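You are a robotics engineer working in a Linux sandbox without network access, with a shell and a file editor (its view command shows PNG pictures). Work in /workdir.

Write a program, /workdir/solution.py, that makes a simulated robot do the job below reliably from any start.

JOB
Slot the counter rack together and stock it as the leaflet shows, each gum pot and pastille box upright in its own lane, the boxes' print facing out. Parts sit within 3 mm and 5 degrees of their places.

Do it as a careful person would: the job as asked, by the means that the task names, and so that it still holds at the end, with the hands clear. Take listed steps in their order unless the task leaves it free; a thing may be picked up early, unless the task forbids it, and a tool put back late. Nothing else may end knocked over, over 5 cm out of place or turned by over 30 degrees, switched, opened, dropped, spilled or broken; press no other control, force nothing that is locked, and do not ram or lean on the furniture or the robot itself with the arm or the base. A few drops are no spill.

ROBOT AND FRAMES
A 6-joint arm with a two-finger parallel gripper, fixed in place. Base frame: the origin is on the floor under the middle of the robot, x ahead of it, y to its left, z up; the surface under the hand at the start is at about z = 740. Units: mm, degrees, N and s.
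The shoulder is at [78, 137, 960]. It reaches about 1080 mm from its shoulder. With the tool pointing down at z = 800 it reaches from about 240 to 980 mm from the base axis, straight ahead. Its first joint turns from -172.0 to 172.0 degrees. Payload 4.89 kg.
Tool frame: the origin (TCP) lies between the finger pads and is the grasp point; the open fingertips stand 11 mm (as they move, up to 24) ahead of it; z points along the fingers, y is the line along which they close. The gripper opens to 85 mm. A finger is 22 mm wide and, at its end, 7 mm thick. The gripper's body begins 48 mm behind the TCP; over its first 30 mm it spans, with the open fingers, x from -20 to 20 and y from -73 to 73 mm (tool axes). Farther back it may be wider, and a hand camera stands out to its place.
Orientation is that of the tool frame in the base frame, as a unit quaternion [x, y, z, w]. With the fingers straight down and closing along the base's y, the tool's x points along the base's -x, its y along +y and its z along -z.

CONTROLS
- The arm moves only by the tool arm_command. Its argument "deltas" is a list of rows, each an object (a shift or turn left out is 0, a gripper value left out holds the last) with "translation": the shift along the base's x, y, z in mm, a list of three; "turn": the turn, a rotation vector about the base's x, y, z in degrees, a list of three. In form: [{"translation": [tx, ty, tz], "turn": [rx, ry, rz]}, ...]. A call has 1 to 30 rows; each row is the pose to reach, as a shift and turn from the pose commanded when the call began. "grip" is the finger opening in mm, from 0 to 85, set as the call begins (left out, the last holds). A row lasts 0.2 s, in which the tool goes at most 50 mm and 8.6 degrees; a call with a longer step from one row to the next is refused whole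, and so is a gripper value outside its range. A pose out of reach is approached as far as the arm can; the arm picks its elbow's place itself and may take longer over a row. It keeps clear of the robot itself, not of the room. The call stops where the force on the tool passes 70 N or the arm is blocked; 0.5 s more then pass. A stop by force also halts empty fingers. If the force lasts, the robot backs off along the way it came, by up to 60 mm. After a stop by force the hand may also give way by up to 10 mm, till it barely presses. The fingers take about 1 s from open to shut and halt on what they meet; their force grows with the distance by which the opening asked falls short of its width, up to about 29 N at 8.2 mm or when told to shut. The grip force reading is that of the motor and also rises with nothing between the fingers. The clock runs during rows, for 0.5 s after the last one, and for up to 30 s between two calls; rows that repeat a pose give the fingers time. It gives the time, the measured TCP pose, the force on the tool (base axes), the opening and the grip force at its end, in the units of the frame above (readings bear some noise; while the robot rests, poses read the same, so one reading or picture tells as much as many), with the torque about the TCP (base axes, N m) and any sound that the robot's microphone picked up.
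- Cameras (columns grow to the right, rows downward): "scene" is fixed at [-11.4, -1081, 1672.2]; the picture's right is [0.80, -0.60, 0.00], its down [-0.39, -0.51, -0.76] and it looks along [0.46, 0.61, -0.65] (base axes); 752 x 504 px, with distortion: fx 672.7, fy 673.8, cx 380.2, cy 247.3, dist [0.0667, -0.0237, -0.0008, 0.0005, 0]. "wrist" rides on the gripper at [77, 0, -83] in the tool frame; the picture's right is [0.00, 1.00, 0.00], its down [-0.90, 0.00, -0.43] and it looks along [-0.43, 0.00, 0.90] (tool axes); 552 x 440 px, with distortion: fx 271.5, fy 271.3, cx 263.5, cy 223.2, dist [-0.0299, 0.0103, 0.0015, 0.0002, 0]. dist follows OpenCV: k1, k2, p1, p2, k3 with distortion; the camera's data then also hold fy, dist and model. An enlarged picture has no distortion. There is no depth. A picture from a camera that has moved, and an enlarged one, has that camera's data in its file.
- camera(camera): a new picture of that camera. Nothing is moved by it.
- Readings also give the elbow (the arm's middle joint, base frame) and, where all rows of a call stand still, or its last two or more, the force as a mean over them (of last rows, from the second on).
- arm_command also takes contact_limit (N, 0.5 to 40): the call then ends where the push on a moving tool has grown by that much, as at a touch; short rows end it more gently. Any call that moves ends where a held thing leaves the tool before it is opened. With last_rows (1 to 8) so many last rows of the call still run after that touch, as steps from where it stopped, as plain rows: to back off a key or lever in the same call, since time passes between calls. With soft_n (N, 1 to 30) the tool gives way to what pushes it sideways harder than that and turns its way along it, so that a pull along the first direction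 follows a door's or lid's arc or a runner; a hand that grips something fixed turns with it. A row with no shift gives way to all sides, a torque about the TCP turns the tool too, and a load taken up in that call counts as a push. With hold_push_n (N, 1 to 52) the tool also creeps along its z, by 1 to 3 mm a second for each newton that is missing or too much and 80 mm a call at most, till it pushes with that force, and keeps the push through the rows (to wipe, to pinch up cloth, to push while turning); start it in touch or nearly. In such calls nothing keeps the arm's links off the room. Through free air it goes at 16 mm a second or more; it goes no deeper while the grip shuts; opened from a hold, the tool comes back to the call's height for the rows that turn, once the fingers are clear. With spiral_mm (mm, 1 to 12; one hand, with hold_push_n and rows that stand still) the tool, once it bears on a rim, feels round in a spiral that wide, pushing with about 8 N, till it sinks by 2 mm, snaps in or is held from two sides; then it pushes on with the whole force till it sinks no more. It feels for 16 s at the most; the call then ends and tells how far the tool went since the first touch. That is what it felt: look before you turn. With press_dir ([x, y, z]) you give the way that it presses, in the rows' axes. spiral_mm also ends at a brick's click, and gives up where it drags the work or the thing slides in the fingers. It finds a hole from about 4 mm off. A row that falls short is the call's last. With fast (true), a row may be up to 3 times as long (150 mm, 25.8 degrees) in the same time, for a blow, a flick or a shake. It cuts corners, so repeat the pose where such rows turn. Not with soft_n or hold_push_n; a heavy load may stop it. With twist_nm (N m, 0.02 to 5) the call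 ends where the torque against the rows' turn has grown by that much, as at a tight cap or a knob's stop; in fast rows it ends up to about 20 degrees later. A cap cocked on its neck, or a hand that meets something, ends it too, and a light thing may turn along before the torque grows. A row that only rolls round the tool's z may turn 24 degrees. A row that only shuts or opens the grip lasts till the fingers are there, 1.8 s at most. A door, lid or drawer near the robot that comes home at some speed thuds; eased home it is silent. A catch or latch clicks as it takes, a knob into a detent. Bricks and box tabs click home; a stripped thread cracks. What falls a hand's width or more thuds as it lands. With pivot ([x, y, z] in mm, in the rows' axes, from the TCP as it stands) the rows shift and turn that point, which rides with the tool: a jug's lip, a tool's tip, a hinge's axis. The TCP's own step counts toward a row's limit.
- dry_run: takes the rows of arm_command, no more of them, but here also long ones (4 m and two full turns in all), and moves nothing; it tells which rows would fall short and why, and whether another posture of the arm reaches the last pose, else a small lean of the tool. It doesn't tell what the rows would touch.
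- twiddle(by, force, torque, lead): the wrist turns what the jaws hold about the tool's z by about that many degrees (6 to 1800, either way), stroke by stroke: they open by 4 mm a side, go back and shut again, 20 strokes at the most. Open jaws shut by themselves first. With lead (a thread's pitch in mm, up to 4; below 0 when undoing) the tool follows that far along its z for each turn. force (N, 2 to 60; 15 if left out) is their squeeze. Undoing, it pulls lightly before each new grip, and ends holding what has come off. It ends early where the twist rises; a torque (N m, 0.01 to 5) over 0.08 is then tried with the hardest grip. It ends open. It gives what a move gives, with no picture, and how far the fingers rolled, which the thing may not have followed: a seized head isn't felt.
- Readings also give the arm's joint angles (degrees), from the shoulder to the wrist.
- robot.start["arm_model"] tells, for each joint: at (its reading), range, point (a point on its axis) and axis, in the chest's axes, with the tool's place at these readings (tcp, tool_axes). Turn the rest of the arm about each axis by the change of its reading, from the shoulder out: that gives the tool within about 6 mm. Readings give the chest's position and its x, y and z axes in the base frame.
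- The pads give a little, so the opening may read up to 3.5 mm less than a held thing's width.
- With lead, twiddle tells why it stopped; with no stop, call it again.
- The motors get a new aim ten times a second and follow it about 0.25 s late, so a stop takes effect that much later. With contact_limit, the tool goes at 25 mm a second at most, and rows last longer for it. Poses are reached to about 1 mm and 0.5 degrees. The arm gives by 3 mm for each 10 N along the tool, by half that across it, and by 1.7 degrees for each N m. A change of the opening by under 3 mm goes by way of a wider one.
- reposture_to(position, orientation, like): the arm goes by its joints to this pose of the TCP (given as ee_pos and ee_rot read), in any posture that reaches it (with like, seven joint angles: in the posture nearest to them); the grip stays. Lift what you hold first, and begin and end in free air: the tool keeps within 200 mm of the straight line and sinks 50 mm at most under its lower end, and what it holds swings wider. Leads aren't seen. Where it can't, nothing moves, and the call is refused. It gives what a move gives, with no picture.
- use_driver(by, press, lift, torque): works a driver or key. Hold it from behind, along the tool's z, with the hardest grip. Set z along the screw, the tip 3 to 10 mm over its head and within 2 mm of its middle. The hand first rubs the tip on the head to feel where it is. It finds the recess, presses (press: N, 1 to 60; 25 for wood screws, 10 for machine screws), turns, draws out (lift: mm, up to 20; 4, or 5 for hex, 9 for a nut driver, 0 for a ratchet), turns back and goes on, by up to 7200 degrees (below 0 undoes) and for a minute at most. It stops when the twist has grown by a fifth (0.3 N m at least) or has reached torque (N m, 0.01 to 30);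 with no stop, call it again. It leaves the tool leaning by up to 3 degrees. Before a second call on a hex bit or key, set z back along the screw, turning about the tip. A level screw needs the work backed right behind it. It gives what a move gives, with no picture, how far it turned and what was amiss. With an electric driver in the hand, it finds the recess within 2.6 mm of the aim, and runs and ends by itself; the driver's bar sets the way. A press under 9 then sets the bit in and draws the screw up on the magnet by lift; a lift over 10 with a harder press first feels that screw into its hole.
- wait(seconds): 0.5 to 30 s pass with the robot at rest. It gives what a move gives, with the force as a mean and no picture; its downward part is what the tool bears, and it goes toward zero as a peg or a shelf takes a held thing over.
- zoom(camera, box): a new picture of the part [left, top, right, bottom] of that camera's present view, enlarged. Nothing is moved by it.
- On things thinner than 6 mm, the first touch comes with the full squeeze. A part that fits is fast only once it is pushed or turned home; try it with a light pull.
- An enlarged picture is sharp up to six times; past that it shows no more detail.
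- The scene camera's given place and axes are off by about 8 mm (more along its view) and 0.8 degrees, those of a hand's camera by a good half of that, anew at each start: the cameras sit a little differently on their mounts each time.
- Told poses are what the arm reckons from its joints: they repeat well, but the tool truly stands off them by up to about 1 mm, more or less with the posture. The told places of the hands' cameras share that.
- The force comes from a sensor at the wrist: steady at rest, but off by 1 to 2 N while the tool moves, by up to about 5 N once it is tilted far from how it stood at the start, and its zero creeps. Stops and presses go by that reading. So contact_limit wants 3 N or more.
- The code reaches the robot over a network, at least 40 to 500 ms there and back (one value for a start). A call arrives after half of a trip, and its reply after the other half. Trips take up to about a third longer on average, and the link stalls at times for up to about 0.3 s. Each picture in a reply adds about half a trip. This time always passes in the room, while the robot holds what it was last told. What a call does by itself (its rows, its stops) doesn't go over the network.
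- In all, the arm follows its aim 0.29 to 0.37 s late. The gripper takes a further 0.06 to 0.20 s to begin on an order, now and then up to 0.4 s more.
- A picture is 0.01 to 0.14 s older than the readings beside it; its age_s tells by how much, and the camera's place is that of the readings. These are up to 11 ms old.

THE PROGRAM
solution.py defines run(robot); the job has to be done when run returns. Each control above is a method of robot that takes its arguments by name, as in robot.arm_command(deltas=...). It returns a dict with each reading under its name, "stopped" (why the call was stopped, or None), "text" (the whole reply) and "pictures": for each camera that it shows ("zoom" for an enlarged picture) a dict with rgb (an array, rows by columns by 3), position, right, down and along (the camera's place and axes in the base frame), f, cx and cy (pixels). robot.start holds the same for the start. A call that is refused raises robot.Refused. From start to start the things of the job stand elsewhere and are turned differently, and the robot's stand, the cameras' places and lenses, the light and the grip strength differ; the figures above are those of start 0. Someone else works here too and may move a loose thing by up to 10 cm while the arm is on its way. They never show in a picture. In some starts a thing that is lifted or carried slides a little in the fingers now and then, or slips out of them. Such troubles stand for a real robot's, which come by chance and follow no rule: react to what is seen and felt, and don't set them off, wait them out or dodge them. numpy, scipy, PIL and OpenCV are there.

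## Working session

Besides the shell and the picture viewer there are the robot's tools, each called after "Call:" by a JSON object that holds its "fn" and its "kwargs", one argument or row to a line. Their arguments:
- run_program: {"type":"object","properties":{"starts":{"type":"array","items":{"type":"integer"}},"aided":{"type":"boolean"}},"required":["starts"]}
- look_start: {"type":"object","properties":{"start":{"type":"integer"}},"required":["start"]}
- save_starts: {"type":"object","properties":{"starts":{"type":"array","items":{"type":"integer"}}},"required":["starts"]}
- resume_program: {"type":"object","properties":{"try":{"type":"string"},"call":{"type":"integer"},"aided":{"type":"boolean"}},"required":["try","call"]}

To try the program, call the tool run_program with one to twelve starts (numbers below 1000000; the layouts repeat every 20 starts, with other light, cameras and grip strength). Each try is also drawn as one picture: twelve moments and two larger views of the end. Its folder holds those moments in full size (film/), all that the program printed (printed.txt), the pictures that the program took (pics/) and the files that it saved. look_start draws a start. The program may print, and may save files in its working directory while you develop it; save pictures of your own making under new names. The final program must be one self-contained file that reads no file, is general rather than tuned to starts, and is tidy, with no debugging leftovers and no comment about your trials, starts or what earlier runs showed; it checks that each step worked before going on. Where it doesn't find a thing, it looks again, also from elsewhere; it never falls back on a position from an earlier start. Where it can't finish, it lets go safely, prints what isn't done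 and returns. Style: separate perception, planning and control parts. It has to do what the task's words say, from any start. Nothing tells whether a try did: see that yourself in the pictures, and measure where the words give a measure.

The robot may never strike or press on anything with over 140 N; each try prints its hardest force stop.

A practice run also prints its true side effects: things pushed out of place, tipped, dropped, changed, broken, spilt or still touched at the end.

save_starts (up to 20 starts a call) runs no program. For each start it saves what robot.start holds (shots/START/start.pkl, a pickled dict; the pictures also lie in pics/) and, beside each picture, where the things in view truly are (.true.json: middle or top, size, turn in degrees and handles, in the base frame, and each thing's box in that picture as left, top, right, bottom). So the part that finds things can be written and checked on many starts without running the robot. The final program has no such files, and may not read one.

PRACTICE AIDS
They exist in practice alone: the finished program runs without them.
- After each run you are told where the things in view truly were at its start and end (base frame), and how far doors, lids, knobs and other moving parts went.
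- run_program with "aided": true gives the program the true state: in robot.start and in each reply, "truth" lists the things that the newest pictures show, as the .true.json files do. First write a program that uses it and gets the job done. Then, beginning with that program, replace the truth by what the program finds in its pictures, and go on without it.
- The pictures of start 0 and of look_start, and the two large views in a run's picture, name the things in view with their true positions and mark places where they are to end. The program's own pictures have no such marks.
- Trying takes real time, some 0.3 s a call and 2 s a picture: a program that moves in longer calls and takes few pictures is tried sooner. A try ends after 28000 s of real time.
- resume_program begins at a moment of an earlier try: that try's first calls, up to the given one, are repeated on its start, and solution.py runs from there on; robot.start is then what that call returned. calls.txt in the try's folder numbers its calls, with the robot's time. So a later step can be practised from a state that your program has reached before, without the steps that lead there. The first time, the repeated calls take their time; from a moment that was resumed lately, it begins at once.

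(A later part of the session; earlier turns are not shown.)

```bash
cd /workdir && cat src/g_job.py src/z_dev.py; cat t4.py t15.py drops.py ed.py sum.py lg.sh
```

```text
BEFORE_HAND = [(110, -70, 70), (110, 70, 70), (-30, 0, 0)]


class Handler:
    """Takes things up and sets them down."""

    def __init__(self, bench):
        self.bench, self.arm, self.eyes = bench, bench.arm, bench.eyes
        self.gripped = None

    def carry_out(self, move):
        """Does a move. If that fails, the thing is put back, so the hand always ends empty."""
        thing, back = move.thing, None
        try:
            try:
                back = self.take(move)
                self.lift(thing)
                self.put(move)
            except Trouble as trouble:
                if self.arm.load and not isinstance(trouble, Dropped):
                    self.put_back(back)
                raise
        except Dropped:
            self.bench.lose(thing)
            raise

    def take(self, move):
        """Looks at the thing and grips it; gives the move that would put it back."""
        arm, bench, thing, grasp = self.arm, self.bench, move.thing, move.grasp
        thing.pose = move.source
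        obstacles = bench.planner(thing).obstacles
        opening = next((w for w in (grasp.opening + 8, grasp.opening + 4)
                        if w < 85 and obstacles.clearance(thing.pose @ grasp.tool, w) > 3), grasp.opening)
        bench.hover(thing.pose @ grasp.tool, grip=opening)
        if bench.refresh():
            raise Trouble("things were moved")
        if thing.kind in STOCK:
            arm.move(raised(thing.pose @ grasp.tool, 45))
            bench.refine(self.eyes.look(points=thing.corners), thing)
        elif thing.holder:
            view = self.eyes.look(points=thing.holder.corners)
            bench.refine(view, thing.holder)
            bench.refine(view, thing)
        back, tool = Move(thing, grasp, thing.pose, thing.holder, thing.local), thing.pose @ grasp.tool
        arm.move(raised(tool, 35))
        hindered = arm.feel(tool, 5) and gap_between(arm.pose, tool)[0] > 2
        if hindered or not grasp.least < arm.grip(grasp.closing) < grasp.width + 3:
            bench.misses.append(tool)
            bench.lose(thing)
            self.release(opening)
            raise Trouble(f"the fingers did not get hold of the {thing.name}")
        thing.hand_to(arm, nudge(as_six(inverse(arm.pose) @ tool) * (1, 0, 1, 0, 1, 0)) @ inverse(grasp.tool))
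        arm.grasp, self.gripped = grasp, self.eyes.look(points=apply(arm.pose, BEFORE_HAND))
        return back

    def lift(self, thing):
        if self.arm.feel(raised(self.arm.aim, 14), 12):
            raise Trouble(f"the {thing.name} did not come free")

    def release(self, opening):
        self.arm.grip(opening)
        self.arm.move(raised(self.arm.aim, 45), step=20)

    def look_close(self, thing, holder):
        """Sees where the holder stands, and whether the load has slid in the fingers."""
        arm, bench = self.arm, self.bench
        views = bench.both_views(holder, apply(arm.pose, BEFORE_HAND), np.r_[thing.corners, holder.corners])
        if arm.grasp.edgewise:
            return
        frame = shift(*apply(arm.pose, (0, 0, fingertip(arm.opening) - 9))) @ turn(z=yaw_of(arm.pose @ turn(z=90)) + 90)
        # The plain top edge of a rail or of the header board looks the same after a slide.
        if thing.kind in CROSSPIECES or resemblance(self.gripped, views[0], thing) < 0.6:
            spread = (4, 0.3, 8, 0.02, 0.02, 0.02) if thing.kind in STOCK else (0.03, 0.3, 8, 0.05, 2.5, 0.2)
            found = fit(views, thing, thing.pose, spread, bench.things(thing), frame)
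            if found.good:
                slide = as_six(inverse(frame) @ found.pose @ inverse(thing.pose) @ frame)
                slide *= np.abs(slide) > (2, 2, 2, 1, 1.2, 1)
                thing.pose = frame @ nudge(slide) @ inverse(frame) @ thing.pose
        if thing.kind not in STOCK:
            found = fit(views[:1], thing, thing.pose, (1, 0.4, 0.02, 0.05, 0.02, 0.2), (), frame)
            if found.good:
                thing.pose = found.pose

    def tool_for(self, pose):
        """The tool's pose that puts the load at a pose."""
        return pose @ inverse(self.arm.load[0].local)

    def put(self, move):
        arm, bench, thing = self.arm, self.bench, move.thing
        if move.grasp.at_end:
            self.lay_in(move)
        else:
            for _ in range(3):
                bench.hover(self.tool_for(move.target))
                if not bench.refresh():
                    break
                if {move.holder, bench.base} & {*bench.unseen} or np.isinf(
                        bench.planner(thing).obstacles.cost(self.tool_for(move.target), move.grasp.opening)):
                    raise Trouble("things were moved")
            self.insert(move)
        thing.hand_to(move.holder)
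        thing.local = move.place
        self.release(move.grasp.opening)

    def insert(self, move):
        """Lowers the load into its place and presses it home."""
        arm, bench, thing = self.arm, self.bench, move.thing
        in_rack = move.holder is bench.base
        rise = {"header": 66, "pot": 56}.get(thing.kind, 44) if in_rack else 18
        lead = 6 if in_rack and thing.kind in UPRIGHTS else 0
        bench.travel(self.tool_for(shift(z=rise + 22) @ move.target @ shift(-lead)))
        if move.holder:
            self.look_close(thing, move.holder)
        target = move.target
        free = arm.press(self.tool_for(shift(z=rise) @ target @ shift(-lead)))
        if lead:
            # An upright enters its slot ahead of its place and is slid to the slot's back end, where all notches line up.
            target = self.sink(move, shift(z=15) @ target @ shift(-lead), free, 0) @ shift(lead + 2)
            push = (arm.press(self.tool_for(target)) - free) @ target[:3, :3]
            held_back = (inverse(target) @ thing.pose)[0, 3]
            target = shift(z=-15) @ target @ shift(held_back + 1, push[1] / 4)
        self.sink(move, target, free, 9)
        if in_rack and thing not in bench.stock:
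            arm.press(shift(z=-7) @ arm.aim)
            arm.press(shift(z=(arm.pose - arm.aim)[2, 3]) @ arm.aim)

    def sink(self, move, target, free, beyond):
        """Lowers the load to a pose, giving way to the chamfers that it meets; gives the pose as shifted."""
        arm, thing = self.arm, move.thing
        stock = thing in self.bench.stock
        sidesteps = iter([0, 1.8, -3.6, 0, 5.4, -7.2])
        for attempt in range(10):
            touched = arm.feel(self.tool_for(shift(z=-beyond) @ target), 4, step=1.8)
            touch = arm.aim
            height = (touch - self.tool_for(target))[2, 3]
            if not touched or height < (18 if stock or not move.holder else 5):
                return target
            sideways = (arm.press(shift(z=-3 if stock else -min(3 + 2 * attempt, 7)) @ touch) - free) * (1, 1, 0)
            sunk, push = (touch - arm.pose)[2, 3], np.linalg.norm(sideways)
            if push > 1.3 or sunk > 2:
                give, lift = unit(sideways) * np.clip(push / 2.5, 1, 2) * (push > 1.3), -sunk
            else:
                axes = move.holder.pose if stock and move.holder else target
                interlocking = move.holder is self.bench.base and thing.kind in ("rail", "header") and height < 19
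                give, lift = next(sidesteps, 0) * axes[:3, 0 if interlocking else 1], 3
            target = shift(*give) @ target
            arm.press(shift(*give) @ shift(z=lift) @ touch)
            if lift > 2 and not give.any() and move.holder:
                self.look_close(thing, move.holder)
        raise Trouble(f"the {thing.name} did not go in")

    def lay_in(self, move):
        """Lays a rail held by its end into a groove close by: the near end first, which then guides the rest."""
        half = move.holder.shape.high[0]
        level, raised = (self.tool_for(move.target @ shift(-half) @ turn(y=-slope) @ shift(half)) for slope in (0, 3))
        self.arm.move(shift(z=15) @ raised, step=15)
        self.arm.feel(shift(z=4) @ raised, 4)
        self.arm.feel(shift(z=0.5) @ level, 4)

    def put_back(self, move):
        """Returns the load to where it was taken or, failing that, sets it down."""
        try:
            self.put(move)
        except Dropped:
            raise
        except Trouble:
            if self.arm.load:
                self.set_down(move.thing)

    def set_down(self, thing):
        """Lowers the load till it rests, on an empty part of the table if the arm gets there, and lets go."""
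        arm, bench = self.arm, self.bench
        with suppress(Trouble):
            for _, spot in islice(bench.planner(thing).table_places([turn()]), 1):
                bench.hover(shift(*(spot[:3, 3] - thing.centre)) @ arm.aim)
        arm.feel(shift(z=TABLE_Z - 3 - thing.corners[:, 2].min()) @ arm.aim, 4)
        bench.lose(thing)
        self.release(arm.grasp.opening)


# ================================================================ job

def install(bench, handler, part, place):
    """Brings one part to its place in the rack and sees that it sits there."""
    problem, insertions = f"the {part.name} does not sit in its place", 0
    for _ in range(16):
        try:
            missing = [t for t in (bench.base, part.holder or part) if t in bench.unseen and not bench.find(t)]
            if missing:
                problem = f"the {missing[0].name} was not found"
                break
            if bench.seated(part, place):
                part.hand_to(bench.base)
                return
            move = next(bench.planner(part).moves(place), None) if insertions < 4 else None
            if not move:
                problem = f"there is no way to bring the {part.name} to its place"
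                break
            handler.carry_out(move)
            if move.holder is bench.base:
                insertions += 1
                bench.inspect([part])
        except Trouble as trouble:
            problem = str(trouble)
    raise Trouble(problem)


def run(robot):
    arm = Arm(robot)
    bench = Bench(arm, Eyes(robot, arm))
    handler = Handler(bench)
    places = {part: place for part, (_, _, place) in zip(bench.parts, leaflet_steps())}
    try:
        bench.survey()
        for part in bench.parts:
            install(bench, handler, part, places[part])
        bench.inspect(bench.parts)
        for part in bench.stock:
            install(bench, handler, part, places[part])
    except Trouble as trouble:
        print(f"Stopped: {trouble}.")
        with suppress(Trouble):
            bench.hover(arm.aim)
    left = [part.name for part in bench.parts if not bench.seated(part, places[part])]
    print("Not done: " + ", ".join(left) if left else "The rack is built and stocked.")


# ---- dev logging
import sys, pickle, traceback, time, builtins, zlib
np.set_printoptions(suppress=True, precision=2, linewidth=220)
_LOG = []; _PICS = []; _FITS = []; _S = {'n': 0, 'truth': None}
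def log(*a): _LOG.append(' '.join(str(x) for x in a))
def print(*a):
    log('PRINT', *a)
    if a[0] not in ('short', 'TROUBLE'): builtins.print('#%d' % _S['n'], *a)
class _Robot:
    def __init__(s, r): s.r = r; s.start = r.start; s.Refused = r.Refused; s.seen = {}
    def __getattr__(s, name):
        def call(**kw):
            r = getattr(s.r, name)(**kw); _S['n'] += 1
            if name == 'zoom':
                p = dict(r['pictures']['zoom']); r['pictures']['zoom']['n'] = _S['n']; log('#%d zoom' % _S['n'], kw['camera'], kw['box'])
            else:
                extra = [l for l in r['text'].split('\n') if l.split(':')[0] not in ('clock', 'ee_pos', 'ee_rot', 'ft_force', 'ft_torque', 'grip_width', 'finger_force', 'joint angles', 'elbow', 'chest position', 'chest axes', "joints allow a turn about the tool's z of", 'stops so far')]
                log('#%d' % _S['n'], name[:3], len(kw.get('deltas', ())), {k[:4]: round(v, 1) if np.isscalar(v) else v for k, v in kw.items() if k != 'deltas'} or '', 't', r['clock'], r['ee_pos'], 'F', r['ft_force'], 'w', r['grip_width'], r['finger_force'], 'j6', r['joint angles'][-1], '; '.join(e.replace('the force on the tool changed by as much as was asked', 'TOUCH').split('; the commanded')[0][:150] for e in extra))
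            if 'truth' in r: _S['truth'] = r['truth']
            return r
        return call
_NAMES = {'base': 'rack base', 'divider': 'lane divider', 'side panel': 'side panel', 'rail': 'price rail', 'header': 'header board', 'box': 'pastille box', 'pot': 'gum pot', 'panel stand': 'grooved stand', 'rail stand': 'grooved stand'}
def _terr(thing, pose):
    c = apply(pose, thing.shape.middle); ts = [t for t in _S['truth'] or () if t['name'] == _NAMES[thing.kind]]
    if not ts: return ''
    t = min(ts, key=lambda t: np.linalg.norm(c - t['centre']))
    return 'true-est %s yaw %.1f tilt %s/%.1f' % (np.round(pose[:3, :3].T @ (t['centre'] - c), 1), wrap(4 * (t['yaw'] - yaw_of(pose))) / 4, t['tilt'], tilt_of(pose))
_vinit = View.__init__
def _vi(self, picture, white, correction, hand=()):
    _vinit(self, picture, white, correction, hand); self.n = picture.get('n', 0)
    _PICS.append(dict(n=self.n, picture={k: v for k, v in picture.items() if k != 'rgb'}, white=white, correction=correction, hand=np.float32(hand), truth=_S['truth'], tool=_S['arm'].pose, opening=_S['arm'].opening))
View.__init__ = _vi
_ainit = Arm.__init__
def _ai(self, robot): _ainit(self, robot); _S['arm'] = self
Arm.__init__ = _ai
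_fit = fit; _search = search
def _snap(t): return (t.kind, t.colour, t.pose, [(p.kind, p.colour, p.local) for p in t.load])
def fit(views, thing, pose, spread, others=(), frame=None, **kw):
    f = _fit(views, thing, pose, spread, others, frame, **kw); view = views[0]
    if not _S.get('quiet'):
        F = pose if frame is None else frame
        _FITS.append(dict(n=view.n, ns=[v.n for v in views], thing=_snap(thing), pose=pose, spread=spread, others=[_snap(t) for t in others], frame=frame, kw=kw, result=f.pose))
        log('    fit%d' % (len(_FITS) - 1), sys._getframe(1).f_code.co_name, thing.name, as_six(inverse(F) @ f.pose @ inverse(pose) @ F), 'e%.2f c%.2f' % (f.edges, f.cover), _terr(thing, f.pose))
    return f
def search(view, thing, rests, others=(), *a, **kw):
    q = _S.get('quiet'); _S['quiet'] = True; f = _search(view, thing, rests, others, *a, **kw); _S['quiet'] = q
    _FITS.append(dict(n=view.n, thing=_snap(thing), pose=f.pose, others=[_snap(t) for t in others], result=f.pose))
    if f.edges: log('    search%d' % (len(_FITS) - 1), thing.name, f.pose[:3, 3].round(), 'e%.2f c%.2f' % (f.edges, f.cover), _terr(thing, f.pose))
    return f
def _wrap(owner, name, quiet=False, show=None):
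    if not (hasattr(owner, name) if owner else name in globals()): return
    g = getattr(owner, name) if owner else globals()[name]
    def w(*a, **kw):
        if not show: log('>>', name, *[x.thing.name if isinstance(x, Move) else x.name for x in a if isinstance(x, (Thing, Move))][:1])
        q = _S.get('quiet'); _S['quiet'] = quiet or q
        try: r = g(*a, **kw)
        except Trouble as e:
            if not getattr(e, 'told', 0): e.told = 1; print('TROUBLE', name, e)
            raise
        finally: _S['quiet'] = q
        if show: log('  =', name, show(r))
        return r
    setattr(owner, name, w) if owner else globals().__setitem__(name, w)
_wrap(Bench, 'calibrate', True); _wrap(Bench, 'find'); _wrap(Bench, 'inspect'); _wrap(None, 'tumbled_fit', True, show=lambda f: (f.pose[:3, 3], round(tilt_of(f.pose)), 'e%.2f c%.2f' % (f.edges, f.cover))); _wrap(None, 'resemblance', show=lambda r: round(r, 2)); _wrap(Bench, 'refresh', show=lambda r: r and 'NOTE moved')
for _n in [n for n in vars(Handler) if n[0] != '_' and n not in ('tool_for', 'release', 'carry_out', 'lift') and callable(vars(Handler)[n])]: _wrap(Handler, _n)
_wrap(None, 'mount_correction', show=lambda r: (as_six(r[0]), r[1][:3, 3], round(r[2], 2)))
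_co = Handler.carry_out
def _carry(self, m):
    log('  = MOVE', m.thing.name, 'tilt %.0f>%.0f' % (tilt_of(m.source), tilt_of(m.target)), m.holder and m.holder.kind, 'lean %.0f>%.0f w%.0f' % (180 - tilt_of(m.source @ m.grasp.tool), 180 - tilt_of(m.target @ m.grasp.tool), m.grasp.width), m.thing.centre.round(), m.target[:3, 3].round()); _co(self, m)
Handler.carry_out = _carry
_run = run
def run(robot):
    t0 = time.process_time()
    try: _run(_Robot(robot))
    except Exception: log(traceback.format_exc()); print(traceback.format_exc()[-100:])
    finally:
        log('cpu', time.process_time() - t0)
        open('log.txt', 'w').write('\n'.join(_LOG) + '\n'); pickle.dump(dict(pics=_PICS, fits=_FITS), open('log.pkl', 'wb'))
from dv import *
from multiprocessing import Pool
def world(k):
    st=pickle.load(open(f'shots/{k}/start.pkl','rb')); K=Kinematics(st)
    tr=json.load(open(f'shots/{k}/pics/000_scene.true.json')); tr=tr if isinstance(tr,list) else tr['things']
    T=mk(); D=truths(tr)
    for n in T:
        if n in D: T[n].pose=D[n]
    parts=T['ps'].load+T['rs'].load+[t for t in T.values() if t.kind in GRIP_WIDTHS]
    return K,T,parts,parts+[T['base'],T['ps'],T['rs']]
def desc(m):
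    return '%s%d/%d%s'%(m.thing.kind[0],180-tilt_of(m.source@m.grasp.tool)+.5,180-tilt_of(m.target@m.grasp.tool)+.5,'' if m.holder and m.holder.kind=='base' else '>'+(m.holder.kind[0].upper() if m.holder else 'T')+'%d'%round(tilt_of(m.target))+'w%d'%m.grasp.width)
def chain(t,allt,place,K,Z,n=5):
    out=[]
    for _ in range(n):
        m=next(Planner(t,[x for x in allt if x is not t],K,Z).moves(place),None)
        if not m: out.append(t.kind[0]+'--'); break
        out.append(desc(m)); m.thing.hand_to(m.holder); m.thing.pose=m.target
        if m.holder and m.holder.kind=='base': break
    return out
def one(k):
    K,T,parts,allt=world(k); base=T['base']; out=[]; t0=time.time(); Z=Zone(np.concatenate([t.corners for t in allt]),K.shoulder)
    for kind,c,place in leaflet_steps():
        t=next(t for t in parts if (t.kind,t.colour)==(kind,c) and t.holder is not base)
        out+=chain(t,allt,place,K,Z,3); t.hand_to(base,place)
    return f'{k} {time.time()-t0:.0f}s '+' '.join(out).replace('0/0','')
if __name__=='__main__': print('\n'.join(Pool(2).map(one,range(20))))
from dc import *
from t4 import world,chain,Pool
C=list(dropcases(['020','021'])); P=pickle.load(open('t11.pkl','rb'))
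def one(i):
    R,c=C[i]; K,T,parts,allt=world(int(R.dir.split('start')[1])); Z=Zone(np.concatenate([t.corners for t in allt]),K.shoulder)
    t=mkT(c['thing']); o=[mkT(x) for x in c['others']]; t.pose=P[i]; t0=time.time()
    place=next(p for k,col,p in leaflet_steps() if (k,col)==(t.kind,t.colour))
    return '%d t%d '%(i,c['true']['tilt'])+' '.join(chain(t,o+[t],place,K,Z))+' %.0fs'%(time.time()-t0)
if __name__=='__main__': print('\n'.join(Pool(2).map(one,[int(a) for a in sys.argv[1:]] or list(P),1)))
def _run(robot):
    import random
    arm = Arm(robot); bench = Bench(arm, Eyes(robot, arm)); handler = Handler(bench); bench.survey(); eyes = bench.eyes
    rnd = random.Random(int(bench.base.centre[0] * 100)); cases = []
    steps = leaflet_steps(); order = [0, 4, 2, 6]
    for i in order:
        kind, colour, place = steps[i]
        thing = next(t for t in bench.parts if (t.kind, t.colour) == (kind, colour))
        try:
            move = bench.planner().next_move(thing, place)
            if not move or move.thing is not thing: continue
            handler.take(move); handler.lift(thing)
            eyes.look('scene'); before = [t for t in _S['truth'] if t['name'] == _NAMES[kind]]
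            top = bench.kinematics.leaned(shift(z=bench.safe_height() - arm.aim[2, 3]) @ arm.aim)
            way = (bench.base.centre - thing.centre) * (1, 1, 0) * rnd.choice([0.05, 0.15, 0.3, 0.45, 0.6])
            arm.move(top, shift(*way) @ top @ turn(rnd.uniform(-8, 8), rnd.uniform(-12, 12)))
        except Dropped: pass
        except Trouble: continue
        thing.hand_to(None); arm.grip(85); robot.wait(seconds=3)
        bench.parts.remove(thing); was = thing.centre
        bench.travel(bench.viewpoint(was, 1080)); vs = [eyes.look()]; T = list(_S['truth']); vs.append(eyes.look('scene')); T += _S['truth']
        known = [t.centre for t in bench.things() if t.kind == kind] + [c['true']['centre'] for c in cases if c['thing'][0] == kind] + [(0, 0, 0)]
        T = [t for t in T if t['name'] == _NAMES[kind] and np.linalg.norm(np.array(known) - t['centre'], axis=1).min() > 6]
        if not T: continue
        t = min(T, key=lambda t: np.linalg.norm(was - t['centre'])); c = np.array(t['centre'], float)
        if np.hypot(*(c - was)[:2]) > 170 or c[2] < 700: continue
        r = np.linalg.norm(thing.shape.high - thing.shape.low) / 2 + 15
        pts = c + r * np.r_[np.eye(3), -np.eye(3)] * (1, 1, .5)
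        for yaw in (-80, 0, 80):
            bench.travel(bench.kinematics.leaned(shift(*c[:2], 975) @ turn(z=bench.kinematics.bearing(c) - 12 + yaw) @ shift(-40) @ DOWN))
            vs.append(eyes.look(points=pts))
        vs.append(eyes.look('scene', pts))
        cases.append(dict(thing=_snap(thing), others=[_snap(o) for o in bench.things()], ns=[v.n for v in vs], true=t, was=was))
        pickle.dump(cases, open('cases.pkl', 'wb'))
def sub(f,*pairs):
    s=open(f).read()
    for a,b in zip(pairs[::2],pairs[1::2]):
        assert a in s,(f,a); s=s.replace(a,b)
    open(f,'w').write(s)
# sum.py RUNPREFIX : anomalies in logs
import sys,glob,re,numpy as np
for d in sorted(glob.glob('runs/'+sys.argv[1]+'*')):
    L=open(d+'/log.txt').read().split('\n'); print('=====',d,L[-2]); n='';step='';shorts=[];on=False;cnt=0
    for l in L:
        if l.startswith('#'): n=l.split()[0]
        if l.startswith('>> ') and len(l.split())>2: step=l[3:]
        if 'mount_corr' in l: on=True
        bad=False
        m=re.search(r'e(\d\.\d+) c(\d\.\d+)( true-est \[(.*)\] yaw (\S+) tilt (\d+)/(\S+))?',l)
        if m and on and 'search' not in l and ('follow' not in l or '-f' in sys.argv):
            bad='-q' in sys.argv and (float(m[1])<0.55 or float(m[2])<0.45)
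            if m[3]: bad|=np.abs(np.array(m[4].split(),float)).max()>2.6 or abs(float(m[6])-float(m[7]))>1.5
        if 'PRINT short' in l: shorts.append('%.1f'%float(l.split()[2])); continue
        if 'stopped' in l and ('TOUCH' not in l or '-t' in sys.argv) or 'PRINT TROUBLE' in l or 'Error' in l or 'heard' in l or 'NOTE' in l: bad=True
        cnt+=bad
        if bad and cnt<9: print(n,step,'|',re.sub(r'\s+',' ',l)[:170])
    print('short',' '.join(shorts))
#!/bin/bash
# lg.sh run from to
awk -v a=$2 -v b=$3 '/^#/{n=substr($1,2)+0} n>=a&&n<=b' runs/$1/log.txt | sed -E 's/ +/ /g; s/\[ /[/g; s/ \]/]/g; s/ j6 [-0-9.]+//; s/ t [0-9.]+//; s/true-est/T/; s/stopped in row/@/; s/ -?0\.( |\])/ 0\1/g; s/,//g; s/ tilt 0.0\.[0-9]//' | cut -c1-${4:-150}
```

```bash
cd /workdir && cat src/c_see.py src/c_tumble.py
```

```text
# ================================================================ perception

HUES = {"brown": (15, 5.5), "orange": (23.5, 5), "wood": (32, 6), "yellow": (45, 9), "green": (116, 25),
        "teal": (181, 20), "glossy teal": (135, 62), "blue": (221, 14), "purple": (267, 20), "pink": (332, 13),
        "red": (358, 9)}


def likeness(rgb, colour):
    """How well white-balanced pixels (the table is 1, 1, 1) match a colour, from 0 to 1."""
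    hue, saturation, value = cv2.split(cv2.cvtColor(np.float32(rgb), cv2.COLOR_RGB2HSV))
    if colour == "white":
        return np.clip((0.32 - saturation) / 0.12, 0, 1) * np.clip((value - 0.6) / 0.5, 0, 1)
    middle, width = HUES[colour]
    palest = 0.15 if colour == "wood" else 0.25
    return (np.exp(-np.square(np.square(wrap(hue - middle) / width))) * np.clip((saturation - palest) / 0.15, 0, 1)
            * np.clip((value - 0.12) / 0.1, 0, 1))


def camera_pose(picture):
    pose = shift(*picture["position"])
    pose[:3, :3] = Rotation.from_matrix(np.c_[picture["right"], picture["down"], picture["along"]]).as_matrix()
    return pose


def table_colour(picture):
    pixels = picture["rgb"].reshape(-1, 3).astype(np.float32)
    pixels = pixels[(pixels.max(1) > 70) & (pixels.max(1) < 250)]
    saturation = 1 - pixels.min(1) / pixels.max(1)
    return np.median(pixels[saturation < max(0.25, np.percentile(saturation, 40))], axis=0)


class View:
    """A white-balanced picture without distortion, and the camera that took it."""

    def __init__(self, picture, white, correction, hand=()):
        self.f, self.middle = picture["f"], np.array([picture["cx"], picture["cy"]])
        rgb = np.ascontiguousarray(picture["rgb"])
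        if "dist" in picture:
            lens = np.array([[self.f, 0, picture["cx"]], [0, self.f, picture["cy"]], [0, 0, 1]])
            rgb = cv2.undistort(rgb, lens, np.array(picture["dist"], float))
        self.rgb = np.float32(rgb / white)
        self.size = np.array(rgb.shape[1::-1])
        self.told = camera_pose(picture)
        self.pose = self.told @ correction
        self.hand = np.reshape(hand, (-1, 3, 3))
        self.masks = {}

    @property
    def eye(self):
        return self.pose[:3, 3]

    def mask(self, colour):
        if colour not in self.masks:
            self.masks[colour] = likeness(cv2.GaussianBlur(self.rgb, (0, 0), 0.8), colour)
        return self.masks[colour]

    def project(self, points):
        local = apply(inverse(self.pose), points)
        return local[..., :2] / np.maximum(local[..., 2:], 1.0) * self.f + self.middle

    def on_level(self, pixel, z):
        ray = self.pose[:3, :3] @ np.r_[(pixel - self.middle) / self.f, 1]
        return self.eye + ray * (z - self.eye[2]) / min(ray[2], -1e-3)

    def scale(self, point):
        """Pixels per mm at a point."""
        return self.f / max(apply(inverse(self.pose), point)[2], 30.0)

    def frames(self, points):
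        """Which points lie in the picture."""
        pixels = self.project(points)
        return np.all((pixels > 4) & (pixels < self.size - 5), axis=1)

    def shows(self, points, triangles=()):
        """Which points lie in the picture and are hidden neither by the triangles nor by the hand."""
        shown = self.frames(points)
        corners = np.concatenate([np.reshape(triangles, (-1, 3, 3)), self.hand]) - self.eye
        corners = corners[np.abs(np.linalg.det(corners)) > 1.0]
        if len(corners) and shown.any():
            weights = np.linalg.inv(corners.transpose(0, 2, 1)) @ (points[shown] - self.eye).T
            shown[shown] = ~((weights.min(1) >= 0) & (weights.sum(1) > 1.006)).any(0)
        return shown

    def paint(self, canvas, triangles, value, corner=(0, 0)):
        for triangle in np.int32(np.clip(self.project(triangles) - corner, -4000, 4000) * 8):
            cv2.fillConvexPoly(canvas, triangle, value, shift=3)
        return canvas

    def depths(self, triangles):
        """For each pixel, roughly how far ahead the nearest of the triangles lies."""
        points = scatter(triangles, 200000)[0]
        points = points[self.frames(points)]
        depths = np.full(self.size[::-1], 1e4, np.float32)
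        np.minimum.at(depths, tuple(np.int32(self.project(points) + 0.5).T[::-1]), (points - self.eye) @ self.pose[:3, 2])
        return np.where(self.paint(self.blank(), triangles, 1), cv2.morphologyEx(depths, cv2.MORPH_OPEN, np.ones((11, 11))), 1e4)

    def blank(self):
        return np.zeros(self.size[::-1], np.uint8)


def triangles_of(things):
    return np.concatenate([np.empty((0, 3, 3))] + [apply(t.pose, t.shape.triangles) for t in things])


class Edges:
    """The edges of a thing that a view should show, and the search for them across their direction."""

    STEP = 0.5

    def __init__(self, view, members, pose, others):
        self.view = view
        hiding = np.concatenate([triangles_of(others)] + [apply(pose @ at, t.shape.triangles) for t, at in members])
        eye, up = apply(inverse(pose), view.eye), pose[2, :3]
        rows, colours, expected = [], [], []
        for thing, at in members:
            shape = thing.shape
            points = apply(at, shape.points)
            tangents, first, second = (v @ at[:3, :3].T for v in (shape.tangents, shape.first, shape.second))
            sight = unit(eye - points)
            facing = np.array([(first * sight).sum(1), (second * sight).sum(1)])
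            crease = facing.min(0) > 0
            swap = np.where(crease, second @ up > first @ up, facing[1] > facing[0])[:, None]
            face, beyond = np.where(swap, second, first), np.where(swap, first, second)
            usable = ((face * sight).sum(1) > 0.1) & (~crease | ((face - beyond) @ up > 0.4))
            expected += list(np.where((thing.colour == "white") & (face @ up < 0.5), 0.2, 1.0)[usable])
            outward = beyond - (face * beyond).sum(1, keepdims=True) * face
            rows.append(np.stack([points, tangents, unit(outward)], 1)[usable])
            colours += [thing.colour] * usable.sum()
        rows = np.concatenate(rows)
        shown = view.shows(apply(pose, rows[:, 0]), hiding)
        self.points, self.tangents, self.outward = rows[shown].transpose(1, 0, 2)
        self.colours, self.expected = np.array(colours)[shown], np.array(expected)[shown]
        rounding = 0.6 if members[0][0].kind in ("box", "pot") else 0.35
        self.grain = max(1.0, rounding * view.scale(apply(pose, members[0][0].shape.middle)))

    def scan(self, pose, frame, reach):
        """Edge strength by offset in pixels, and how each offset changes as the thing moves in a frame."""
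        view, points = self.view, apply(pose, self.points)
        pixels = view.project(points)
        along = unit(view.project(apply(pose, self.points + 0.1 * self.tangents)) - pixels)
        across = along[:, ::-1] * [1, -1]
        across *= np.sign(((view.project(apply(pose, self.points + 0.1 * self.outward)) - pixels) * across)
                          .sum(1, keepdims=True))
        offsets = np.arange(-int(reach) - 4, int(reach) + 4.1, self.STEP)
        spots = np.float32(pixels[:, None] + offsets[:, None] * across[:, None])
        lines = np.mean([cv2.remap(view.rgb, spots + np.float32(k * along[:, None]), None, cv2.INTER_LINEAR,
                                   borderMode=cv2.BORDER_REPLICATE) for k in (-1.5, -0.5, 0.5, 1.5)], axis=0)
        smooth = gaussian_filter1d(lines, 1.6, axis=1)
        change = gaussian_filter1d(lines, 1.6, axis=1, order=1) / self.STEP
        alike = np.zeros(lines.shape[:2])
        for colour in set(self.colours):
            alike[self.colours == colour] = likeness(smooth[self.colours == colour], colour)
        darker = change.sum(2) < 0
        gate = np.minimum(2 * np.roll(alike, 4, 1), 1) * np.where(darker, 1, np.clip(2 - 2.5 * np.roll(alike, -4, 1), 0, 1))
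        gate[:, :4] = gate[:, -4:] = 0

        local = apply(inverse(view.pose), points)
        pull = np.c_[across, -(across * local[:, :2]).sum(1) / local[:, 2]] * (view.f / local[:, 2:])
        pull = pull @ view.pose[:3, :3].T @ frame[:3, :3]
        slopes = np.c_[pull, np.radians(np.cross(apply(inverse(frame), points), pull))]
        return offsets, np.linalg.norm(change, axis=2), gate, slopes

    def support(self, pose, frame, moves, cell):
        """How much edge each of many small moves would lay the points on; the moves lie a cell apart."""
        slopes = self.scan(pose, frame, 1)[3]
        wanted = np.float32(moves) @ np.float32(slopes.T)
        offsets, contrast, gate, _ = self.scan(pose, frame, min(np.abs(wanted).max() + 2, 80))
        blur = max((np.abs(slopes) * cell).max() * 0.6, 0.3) / self.STEP
        strength = gaussian_filter1d(np.tanh(contrast / 0.08) * gate, blur, axis=1)
        strength[:, [0, -1]] = 0
        index = np.clip(wanted / self.STEP + len(offsets) / 2, 0, len(offsets) - 1).astype(np.int16)
        return strength[np.arange(len(slopes)), index].sum(1)

    def nearest(self, pose, frame, reach):
        """For each edge point the offset of the likeliest edge, whether there is one, and the slopes."""
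        offsets, contrast, gate, slopes = self.scan(pose, frame, reach)
        before, after = np.roll(contrast, 1, 1), np.roll(contrast, -1, 1)
        merit = ((contrast >= before) & (contrast > after) & (contrast * gate > 0.012) & (np.abs(offsets) <= reach)) \
            * np.sqrt(contrast) * gate * np.exp(-np.square(offsets / reach))
        at = np.arange(len(merit)), merit.argmax(1)
        bend = np.minimum(before[at] - 2 * contrast[at] + after[at], -1e-6)
        exact = offsets[at[1]] + self.STEP * np.clip((before[at] - after[at]) / bend / 2, -1, 1)
        return exact, (merit[at] > 0) * np.tanh(contrast[at] / 0.04), slopes


@dataclass
class Fit:
    pose: np.ndarray
    edges: float = 0.0
    cover: float = 0.0

    @property
    def score(self):
        return self.edges * self.cover

    @property
    def good(self):
        return self.edges > 0.45 and self.cover > 0.35


def fit(views, thing, pose, spread, others=(), frame=None):
    """Fits a thing's edges to some views. The spread is the doubt in shift and turn, in the frame's axes."""
    members, spread = thing.members(), np.array(spread, float)
    frame = pose if frame is None else frame

    def moved(six):
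        return frame @ nudge(six) @ inverse(frame) @ pose, frame @ shift(*six[:3])

    move = np.zeros(6)
    for share in (2.0, 0.6):
        outlines = [e for e in (Edges(view, members, moved(move)[0], others) for view in views) if len(e.points) >= 12]
        if not outlines:
            return Fit(pose)
        leverage = np.abs(np.concatenate([e.scan(*moved(move), 1)[3] for e in outlines])).max(0) * spread * share
        counts = np.clip(np.ceil(leverage / 1.2), 1, 10) * (np.argsort(np.argsort(-leverage)) < 3)
        cell = spread * share / np.maximum(counts, 1) * (counts > 0)
        moves = np.stack(np.meshgrid(*[np.arange(-n, n + 1) for n in counts]), -1).reshape(-1, 6) * cell
        support = sum(e.support(*moved(move), moves, cell) for e in outlines)
        move += moves[np.argmax(support * (1 - 0.004 * np.square(moves / spread / share).sum(1)))]
    for reach in (4, 3, 2.5, 2, 2, 2):
        stiffness, pull, matched = np.diag(spread ** -2), -move / spread ** 2, []
        for edges in outlines:
            offsets, found, slopes = edges.nearest(*moved(move), reach * edges.grain)
            weights = found / (1 + np.square(3 * offsets / reach / edges.grain)) / (0.7 * edges.grain) ** 2
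            stiffness += slopes.T * weights @ slopes
            pull += slopes.T @ (weights * offsets)
            matched.append((found > 0) & (np.abs(offsets) < 1.3 * edges.grain))
        move += np.linalg.solve(stiffness, pull)
    matched, expected = np.concatenate(matched), np.concatenate([e.expected for e in outlines])
    pose = moved(move)[0]
    right, shown = np.sum([colour_cover(view, members, pose, others) for view in views], axis=0)
    return Fit(pose, matched.sum() / np.maximum(matched, expected).sum(), right / shown)


def refit(views, thing, narrow, wide, others, frame=None, margin=0.08):
    """Fits a thing close to where it was, unless a wider search explains the views clearly better."""
    close = fit(views, thing, thing.pose, narrow, others, frame)
    if close.edges > 1 - 2 * margin:
        return close
    far = fit(views, thing, thing.pose, wide, others, frame)
    return far if far.edges > close.edges + margin else close


def seat_of(views, part, others):
    """The pose of a part that was put in the rack, or None where it is not there. A plate can only stand too high."""
    if part.kind in STOCK:
        found = fit(views, part, part.pose, (2.5, 2.5, 0.05, 0.05, 0.05, 3), others)
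        return found.pose if found.edges > 0.4 and found.cover > 0.4 else None
    found = refit(views, part, (0.3, 0.3, 0.1, 0.05, 0.05, 0.1), (0.05, 0.7, 3, 0.05, 1, 0.1), others)
    if found.edges < 0.3 or found.cover < 0.12:
        return None
    return found.pose if (found.pose - part.pose)[2, 3] > 2.2 else part.pose


def resemblance(before, after, thing):
    """How well the edges on a held thing agree between two hand camera views; it is low once the thing has slid."""
    inside = cv2.dilate(after.paint(after.blank(), triangles_of([thing]), 1), np.ones((13, 1)))
    inside = cv2.erode(inside, np.ones((1, 9))) > cv2.dilate(after.paint(after.blank(), after.hand, 1), np.ones((9, 9)))
    slopes = [cv2.Sobel(cv2.GaussianBlur(np.log(v.rgb + 0.2), (5, 0), 1, sigmaY=2.5), -1, 0, 1)[inside] for v in (before, after)]
    return np.corrcoef([np.tanh(np.linalg.norm(s, axis=1) / 0.3) for s in slopes])[0, 1] if inside.sum() > 100 else 0.0


def colour_cover(view, members, pose, others):
    """The visible surface that has the right colour, and all the visible surface."""
    placed = [apply(pose @ at, thing.shape.triangles) for thing, at in members]
    hiding = np.concatenate([triangles_of(others)] + placed)
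    random, right, shown = np.random.default_rng(0), 0.0, 1e-6
    for (thing, _), triangles in zip(members, placed):
        normals = np.cross(triangles[:, 1] - triangles[:, 0], triangles[:, 2] - triangles[:, 0])
        areas = np.abs((normals * unit(triangles[:, 0] - view.eye)).sum(1))
        chosen = triangles[random.choice(len(areas), 400, p=areas / areas.sum())]
        points = (chosen * random.dirichlet([1, 1, 1], 400)[:, :, None]).sum(1)
        columns, rows = np.int32(view.project(points[view.shows(points, hiding)]) + 0.5).T
        weight = areas.sum() * (0.1 if thing.colour == "white" else 1)
        right += weight * np.minimum(2 * view.mask(thing.colour)[rows, columns], 1).sum()
        shown += weight * np.clip((view.rgb[rows, columns].max(1) - 0.12) / 0.1, 0.2, 1).sum()
    return right, shown


def outline_matches(view, thing, rests):
    """Poses, best first, at which a thing's outline matches patches of its colours."""
    members = thing.members()
    corners = np.concatenate([apply(at, t.shape.vertices) for t, at in members])
    radius = np.linalg.norm(np.ptp(corners, axis=0)) / 2
    level = apply(rests[0], corners)[:, 2].mean()
    unseen = view.paint(view.blank(), view.hand, 1) > 0
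    colours = sorted({t.colour for t, _ in members} - {"white"}) or ["white"]
    keys = [c for c in colours if c != "wood"] or colours

    def around(seed):
        half = int(min(1.5 * radius * view.scale(seed), 450)) + 4
        shrink = max(1, half // 45)
        half -= half % shrink
        pixel = np.int32(view.project(seed))

        def small(image):
            return cv2.resize(np.float32(image), None, fx=1 / shrink, fy=1 / shrink, interpolation=cv2.INTER_AREA)

        window = np.float32([[1, 0, 2 * half - pixel[0]], [0, 1, 2 * half - pixel[1]]])
        masks = [small(cv2.warpAffine(np.where(unseen, 0.3, view.mask(c)), window, (4 * half, 4 * half), borderValue=0.3))
                 for c in colours]
        for rest in rests:
            pose = shift(*(seed - apply(rest, corners).mean(0))[:2]) @ rest
            canvas = np.zeros((2 * half, 2 * half), np.uint8)
            order = [members[0]] + sorted(members[1:], key=lambda m: -np.linalg.norm((pose @ m[1])[:3, 3] - view.eye))
            for part, at in order:
                number = colours.index(part.colour) + 1 if part.colour in colours else 0
                view.paint(canvas, apply(pose @ at, part.shape.triangles), number, pixel - half)
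            scores = 0
            for number, mask in enumerate(masks, 1):
                inside = small(canvas == number)
                band = cv2.dilate(inside, np.ones((9, 9))) - inside
                template = inside / (inside.sum() + 1) - band / (band.sum() + 1)
                scores = scores + cv2.matchTemplate(mask, template, cv2.TM_CCORR) / len(masks)
            _, score, _, spot = cv2.minMaxLoc(scores)
            found = view.on_level(view.project(seed) + np.array(spot) * shrink - half, level)
            yield score, shift(*(found - seed)) @ pose

    patches = np.uint8((np.max([view.mask(c) for c in keys], axis=0) > 0.5) & ~unseen)
    bridge = 2 * int(0.2 * radius * view.scale(view.on_level(view.size / 2, level))) + 1
    count, labels = cv2.connectedComponents(cv2.dilate(cv2.medianBlur(patches, 3), np.ones((bridge, bridge))))
    seeds = []
    for label in range(1, count):
        pixels = np.argwhere((labels == label) & (patches > 0))[:, ::-1]
        seed = view.on_level(pixels.mean(0), level)
        share = len(pixels) / (radius * view.scale(seed)) ** 2
        if share > 0.04 and np.hypot(*seed[:2]) < 1400:
            seeds.append((share, seed))

    matches = []
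    for _, seed in sorted(seeds, key=lambda s: -s[0])[:5]:
        score, pose = max(around(seed), key=lambda m: m[0])
        if score > 0.2:
            matches += around(np.r_[apply(pose, corners).mean(0)[:2], level])
    return sorted(matches, key=lambda m: -m[0])


def standing_poses(kind):
    turns = {"pot": [0], "box": range(0, 180, 12)}.get(kind, range(0, 360, 10))
    return [shift(z=TABLE_Z) @ turn(z=yaw) for yaw in turns]


def search(view, thing, rests, others=(), doubt=1.0):
    """Finds a thing anywhere in a view, resting on the table in one of the given ways."""
    matches = outline_matches(view, thing, rests)
    tried, best, best_score = [], Fit(thing.pose), 0.0
    for score, pose in matches:
        if score < max(0.35, 0.7 * matches[0][0]) or len(tried) == 4:
            break
        if any(np.all(np.less(gap_between(pose, other), (25, 15))) for other in tried):
            continue
        tried.append(pose)
        frame = shift(*apply(pose, thing.shape.middle)) @ turn(z=yaw_of(pose))
        found = fit([view], thing, pose, (3, 3, 0.5 * doubt, 0.1 * doubt, 0.1 * doubt, 4), others, frame)
        if found.score * score > best_score:
            best, best_score = found, found.score * score
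    return best


def mount_correction(sightings):
    """Where the hand camera sits off its told place, from (view, seen pose) pairs of the rack's base.

    Gives the correction, the pose of the base and the largest disagreement in standard deviations.
    """
    marks = np.array([(x, y, z) for x in (-100, 0, 100)
                      for y, z in ((-65, LOW_TIER), (-15, LOW_TIER), (5, HIGH_TIER), (65, HIGH_TIER))])
    pixels = [view.project(apply(pose, marks)) for view, pose in sightings]
    jitter = np.array([0.25, 0.25, 0.25, 0.05, 0.05, 0.05])
    guess = levelled(sightings[0][1])

    def residuals(x):
        base = guess @ nudge(x[6:12])
        result = [x[:3] / 5, x[3:6] / 0.5, [base[2, 3] - TABLE_Z], x[9:11] / 0.1, x[12:]]
        for (view, _), seen, error in zip(sightings, pixels, x[12:].reshape(-1, 6)):
            local = apply(inverse(view.told @ nudge(x[:6]) @ nudge(error * jitter)) @ base, marks)
            result.append((local[:, :2] / local[:, 2:] * view.f + view.middle - seen).ravel() / 0.2)
        return np.concatenate(result)

    x = least_squares(residuals, np.zeros(12 + 6 * len(sightings))).x
    return nudge(x[:6]), levelled(guess @ nudge(x[6:12])), np.abs(x[12:]).max()


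def scene_correction(view, sightings):
    """Where the scene camera sits off its told place, from (seen, true) pairs of points."""
    seen, true = np.array(sightings).transpose(1, 0, 2)

    def residuals(x):
        local = apply(inverse(view.told @ nudge(x)), true)
        misses = local[:, :2] / local[:, 2:] * view.f + view.middle - view.project(seen)
        return np.r_[x[:3] / 20, x[3:] / 1.5, misses.ravel() / 0.5]

    rough = least_squares(residuals, np.zeros(6), loss="soft_l1").x
    return nudge(least_squares(residuals, rough, loss="cauchy", f_scale=2).x)




def whiteness(view, scale, backed):
    """How well pixels match white plastic: pale, and brighter than the table or in front of a coloured thing."""
    pale = np.clip(view.mask("white") * 4, 0, 1)
    level = np.log(cv2.GaussianBlur(view.rgb.mean(2), (0, 0), 0.8) + 0.05)
    around = cv2.GaussianBlur(level * pale, (0, 0), 10 * scale) / (cv2.GaussianBlur(pale, (0, 0), 10 * scale) + 1e-3)
    table = np.median(np.r_[level[pale > 0.5], 0])
    return pale * np.clip(0.15 + (level - around) / 0.15 + np.maximum(level - table - 0.12, 0) / 0.3 + backed, 0, 1)


def evidence(view, thing, others):
    """For each pixel, how much it speaks for (positive) or against (negative) the thing being seen there."""
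    def square(mm):
        return np.ones((2 * int(mm * scale) + 3,) * 2)

    scale = view.scale(view.on_level(view.size / 2, TABLE_Z + 20))
    twins = view.paint(view.blank(), np.r_[view.hand, triangles_of(t for t in others if t.colour == thing.colour)], 1)
    if thing.colour == "white":
        alike = whiteness(view, scale, cv2.erode(view.paint(view.blank(), triangles_of(others), 1), square(1.5)))
    else:
        colour, print_size = ("glossy teal", 16) if thing.kind == "header" else (thing.colour, 4)
        alike = cv2.morphologyEx(np.minimum(2 * view.mask(colour), 1), cv2.MORPH_CLOSE, square(print_size))
    return np.float32((1.8 * alike - 0.8) * (1 - cv2.dilate(twins, square(1))))


def glimpses(view, thing, others):
    """Places of the patches that might be a part lying any way, each with its share of the part's size."""
    sides = np.sort(thing.shape.high - thing.shape.low)
    patches = cv2.medianBlur(np.uint8(evidence(view, thing, others) > 0.7), 3)
    count, labels, boxes, middles = cv2.connectedComponentsWithStats(cv2.dilate(patches, np.ones((5, 5))))
    areas, found = np.bincount(labels.ravel(), patches.ravel(), count), []
    for area, box, middle in zip(areas[1:], boxes[1:], middles[1:]):
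        place = view.on_level(middle, TABLE_Z + 25)
        scale = view.scale(place)
        share = area / scale ** 2 / (sides[1] * sides[2])
        if 0.06 < share < 3 and 0.25 < (box[2:4].max() - 4) / scale / sides[2] < 1.7:
            found.append((min(share, 0.5), place))
    return found


def looseness(shape):
    """The shifts and turns along a shape's axes that move its far corners by a millimetre."""
    return np.r_[1, 1, 1, np.degrees(1 / np.linalg.norm((shape.high - shape.middle) * (1 - np.eye(3)), axis=1))]


def silhouette_poses(views, thing, others, upright):
    """Poses near a thing's rough place, upright or turned any way, at which it covers the most evidence.

    Many guesses climb on ever sharper pictures, and the worst of them are dropped after each round.
    """
    shape, random, count = thing.shape, np.random.default_rng(0), 400 if upright else 1300
    hull = ConvexHull(shape.vertices - shape.middle)
    corners = hull.points[hull.vertices]
    images = [evidence(view, thing, others) for view in views]
    depths = [view.depths(triangles_of(others)) for view in views]

    def judged(turns, centres):
        lowest = (turns[:, 2] @ corners.T).min(1)
        centres = np.c_[np.clip(centres, thing.centre - 70, thing.centre + 70)[:, :2],
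                        np.clip(centres[:, 2] + lowest, TABLE_Z, TABLE_Z + 110) - lowest]
        placed, merits = points @ turns.transpose(0, 2, 1) + centres[:, None], 0.0
        for view, image, depth in zip(views, blurred, depths):
            columns, rows = np.int32(np.clip(view.project(placed) + 0.5, 0, view.size - 1)).transpose(2, 0, 1)
            facing = np.abs((unit(view.eye - centres)[:, None] @ turns)[:, 0] @ normals.T)
            in_front = (placed - view.eye) @ view.pose[:3, 2] < depth[rows, columns] + 4
            merits = merits + (np.where(in_front, image[rows, columns], -0.1) * facing).sum(1)
        return turns, centres, merits

    free = np.array([not upright, not upright, True])
    turns = Rotation.from_quat(random.normal(size=(count, 4)) * np.r_[free, 1]).as_matrix()
    centres = thing.centre + random.normal(0, 18, (count, 3))
    for blur in (9.0, 5.0, 3.0, 1.5):
        points, normals = scatter(hull.points[hull.simplices], 60 * count // len(turns))
        sizes = [0.5 * blur * view.scale(thing.centre) for view in views]
        blurred = [cv2.GaussianBlur(cv2.dilate(image, np.ones((2 * int(size / 2) + 1,) * 2)), (0, 0), size)
                   for image, size in zip(images, sizes)]
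        turns, centres, merits = judged(turns, centres)
        for _ in range(25):
            steps = random.normal(0, blur, (len(turns), 6)) * random.uniform(0.1, 1, (len(turns), 1)) * looseness(shape)
            tried = judged(turns @ Rotation.from_rotvec(2 * steps[:, 3:] * free, degrees=True).as_matrix(), centres + steps[:, :3])
            better = tried[2] > merits
            turns[better], centres[better], merits[better] = (values[better] for values in tried)
        best = np.argsort(-merits)[:len(turns) // 3]
        turns, centres = turns[best], centres[best]
    poses = []
    for rotation, centre in zip(turns, centres):
        pose = shift(*centre)
        pose[:3, :3] = rotation
        if all(cKDTree(apply(other, corners)).query(apply(pose, corners))[0].max() > 6 for other in poses):
            poses.append(pose)
    return [pose @ shift(*-shape.middle) for pose in poses]


def print_agreement(views, thing, pose, others):
    """Positive where the print on a box or pot shows that a pose has it the right way up, else negative."""
    shape, agreement = thing.shape, 0.0
    heights = np.linspace(8, 2 * shape.middle[2] - 8, 60)
    printed = sum((low < heights) & (heights < high) for low, high in PRINT_BANDS[thing.kind])
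    foot = shape.points[:, 2] == shape.low[2]
    for view in views:
        facing = (shape.first * unit(apply(inverse(pose), view.eye) - shape.points)).sum(1) > 0.15
        for point in shape.points[foot & facing]:
            line = apply(pose, point * (1, 1, 0) + heights[:, None] * (0, 0, 1))
            shown = view.shows(line, triangles_of(others))
            if shown.mean() > 0.6:
                ink = view.rgb[tuple(np.int32(view.project(line[shown]) + 0.5).T[::-1])].min(1)
                ink = np.maximum(ink - np.median(ink), 0)
                agreement += (ink - ink.mean()) @ (printed - printed[::-1])[shown]
    return agreement


def tumbled_fit(views, scene, thing, others):
    """Fits a part that may lie any way near its rough place, from hand camera views and a scene view."""
    middle = shift(*thing.shape.middle)

    def fitted(pose, doubt):
        return fit(views, thing, pose, doubt * looseness(thing.shape), others, pose @ middle)

    def likeliest(candidates):
        return max(candidates, key=lambda f: f.edges + f.cover / 3)

    flips = [middle @ turn(*axis) @ inverse(middle) for axis in np.r_[[(0, 0, 0)], 180 * np.eye(3)]]
    standing, *_ = silhouette_poses(views + [scene], thing, others, upright=True)
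    fits = [fitted(shift(z=TABLE_Z + level - standing[2, 3]) @ standing, 2) for level in (0, SLOT_FLOOR, LOW_TIER, HIGH_TIER)]
    fits += [fitted(pose @ flip, 2) for pose in silhouette_poses(views + [scene], thing, others, upright=False)[:3]
             for flip in flips[:4 if thing.kind in UPRIGHTS else 2 if thing.kind in CROSSPIECES else 1]]
    best = likeliest([fitted(f.pose, 1.5) for f in sorted(fits, key=lambda f: -f.edges)[:3]])
    for lean in (15, -15, 30, -30, 10, -10):
        if best.edges < 0.8 and thing.kind != "pot":
            best = likeliest([best, fitted(fitted(best.pose @ middle @ turn(x=lean) @ inverse(middle), 2).pose, 1.5)])
    upside_down = thing.kind in STOCK and print_agreement(views + [scene], thing, best.pose, others) < 0
    return fitted(best.pose @ flips[1] if upside_down else best.pose, 0.8)
```

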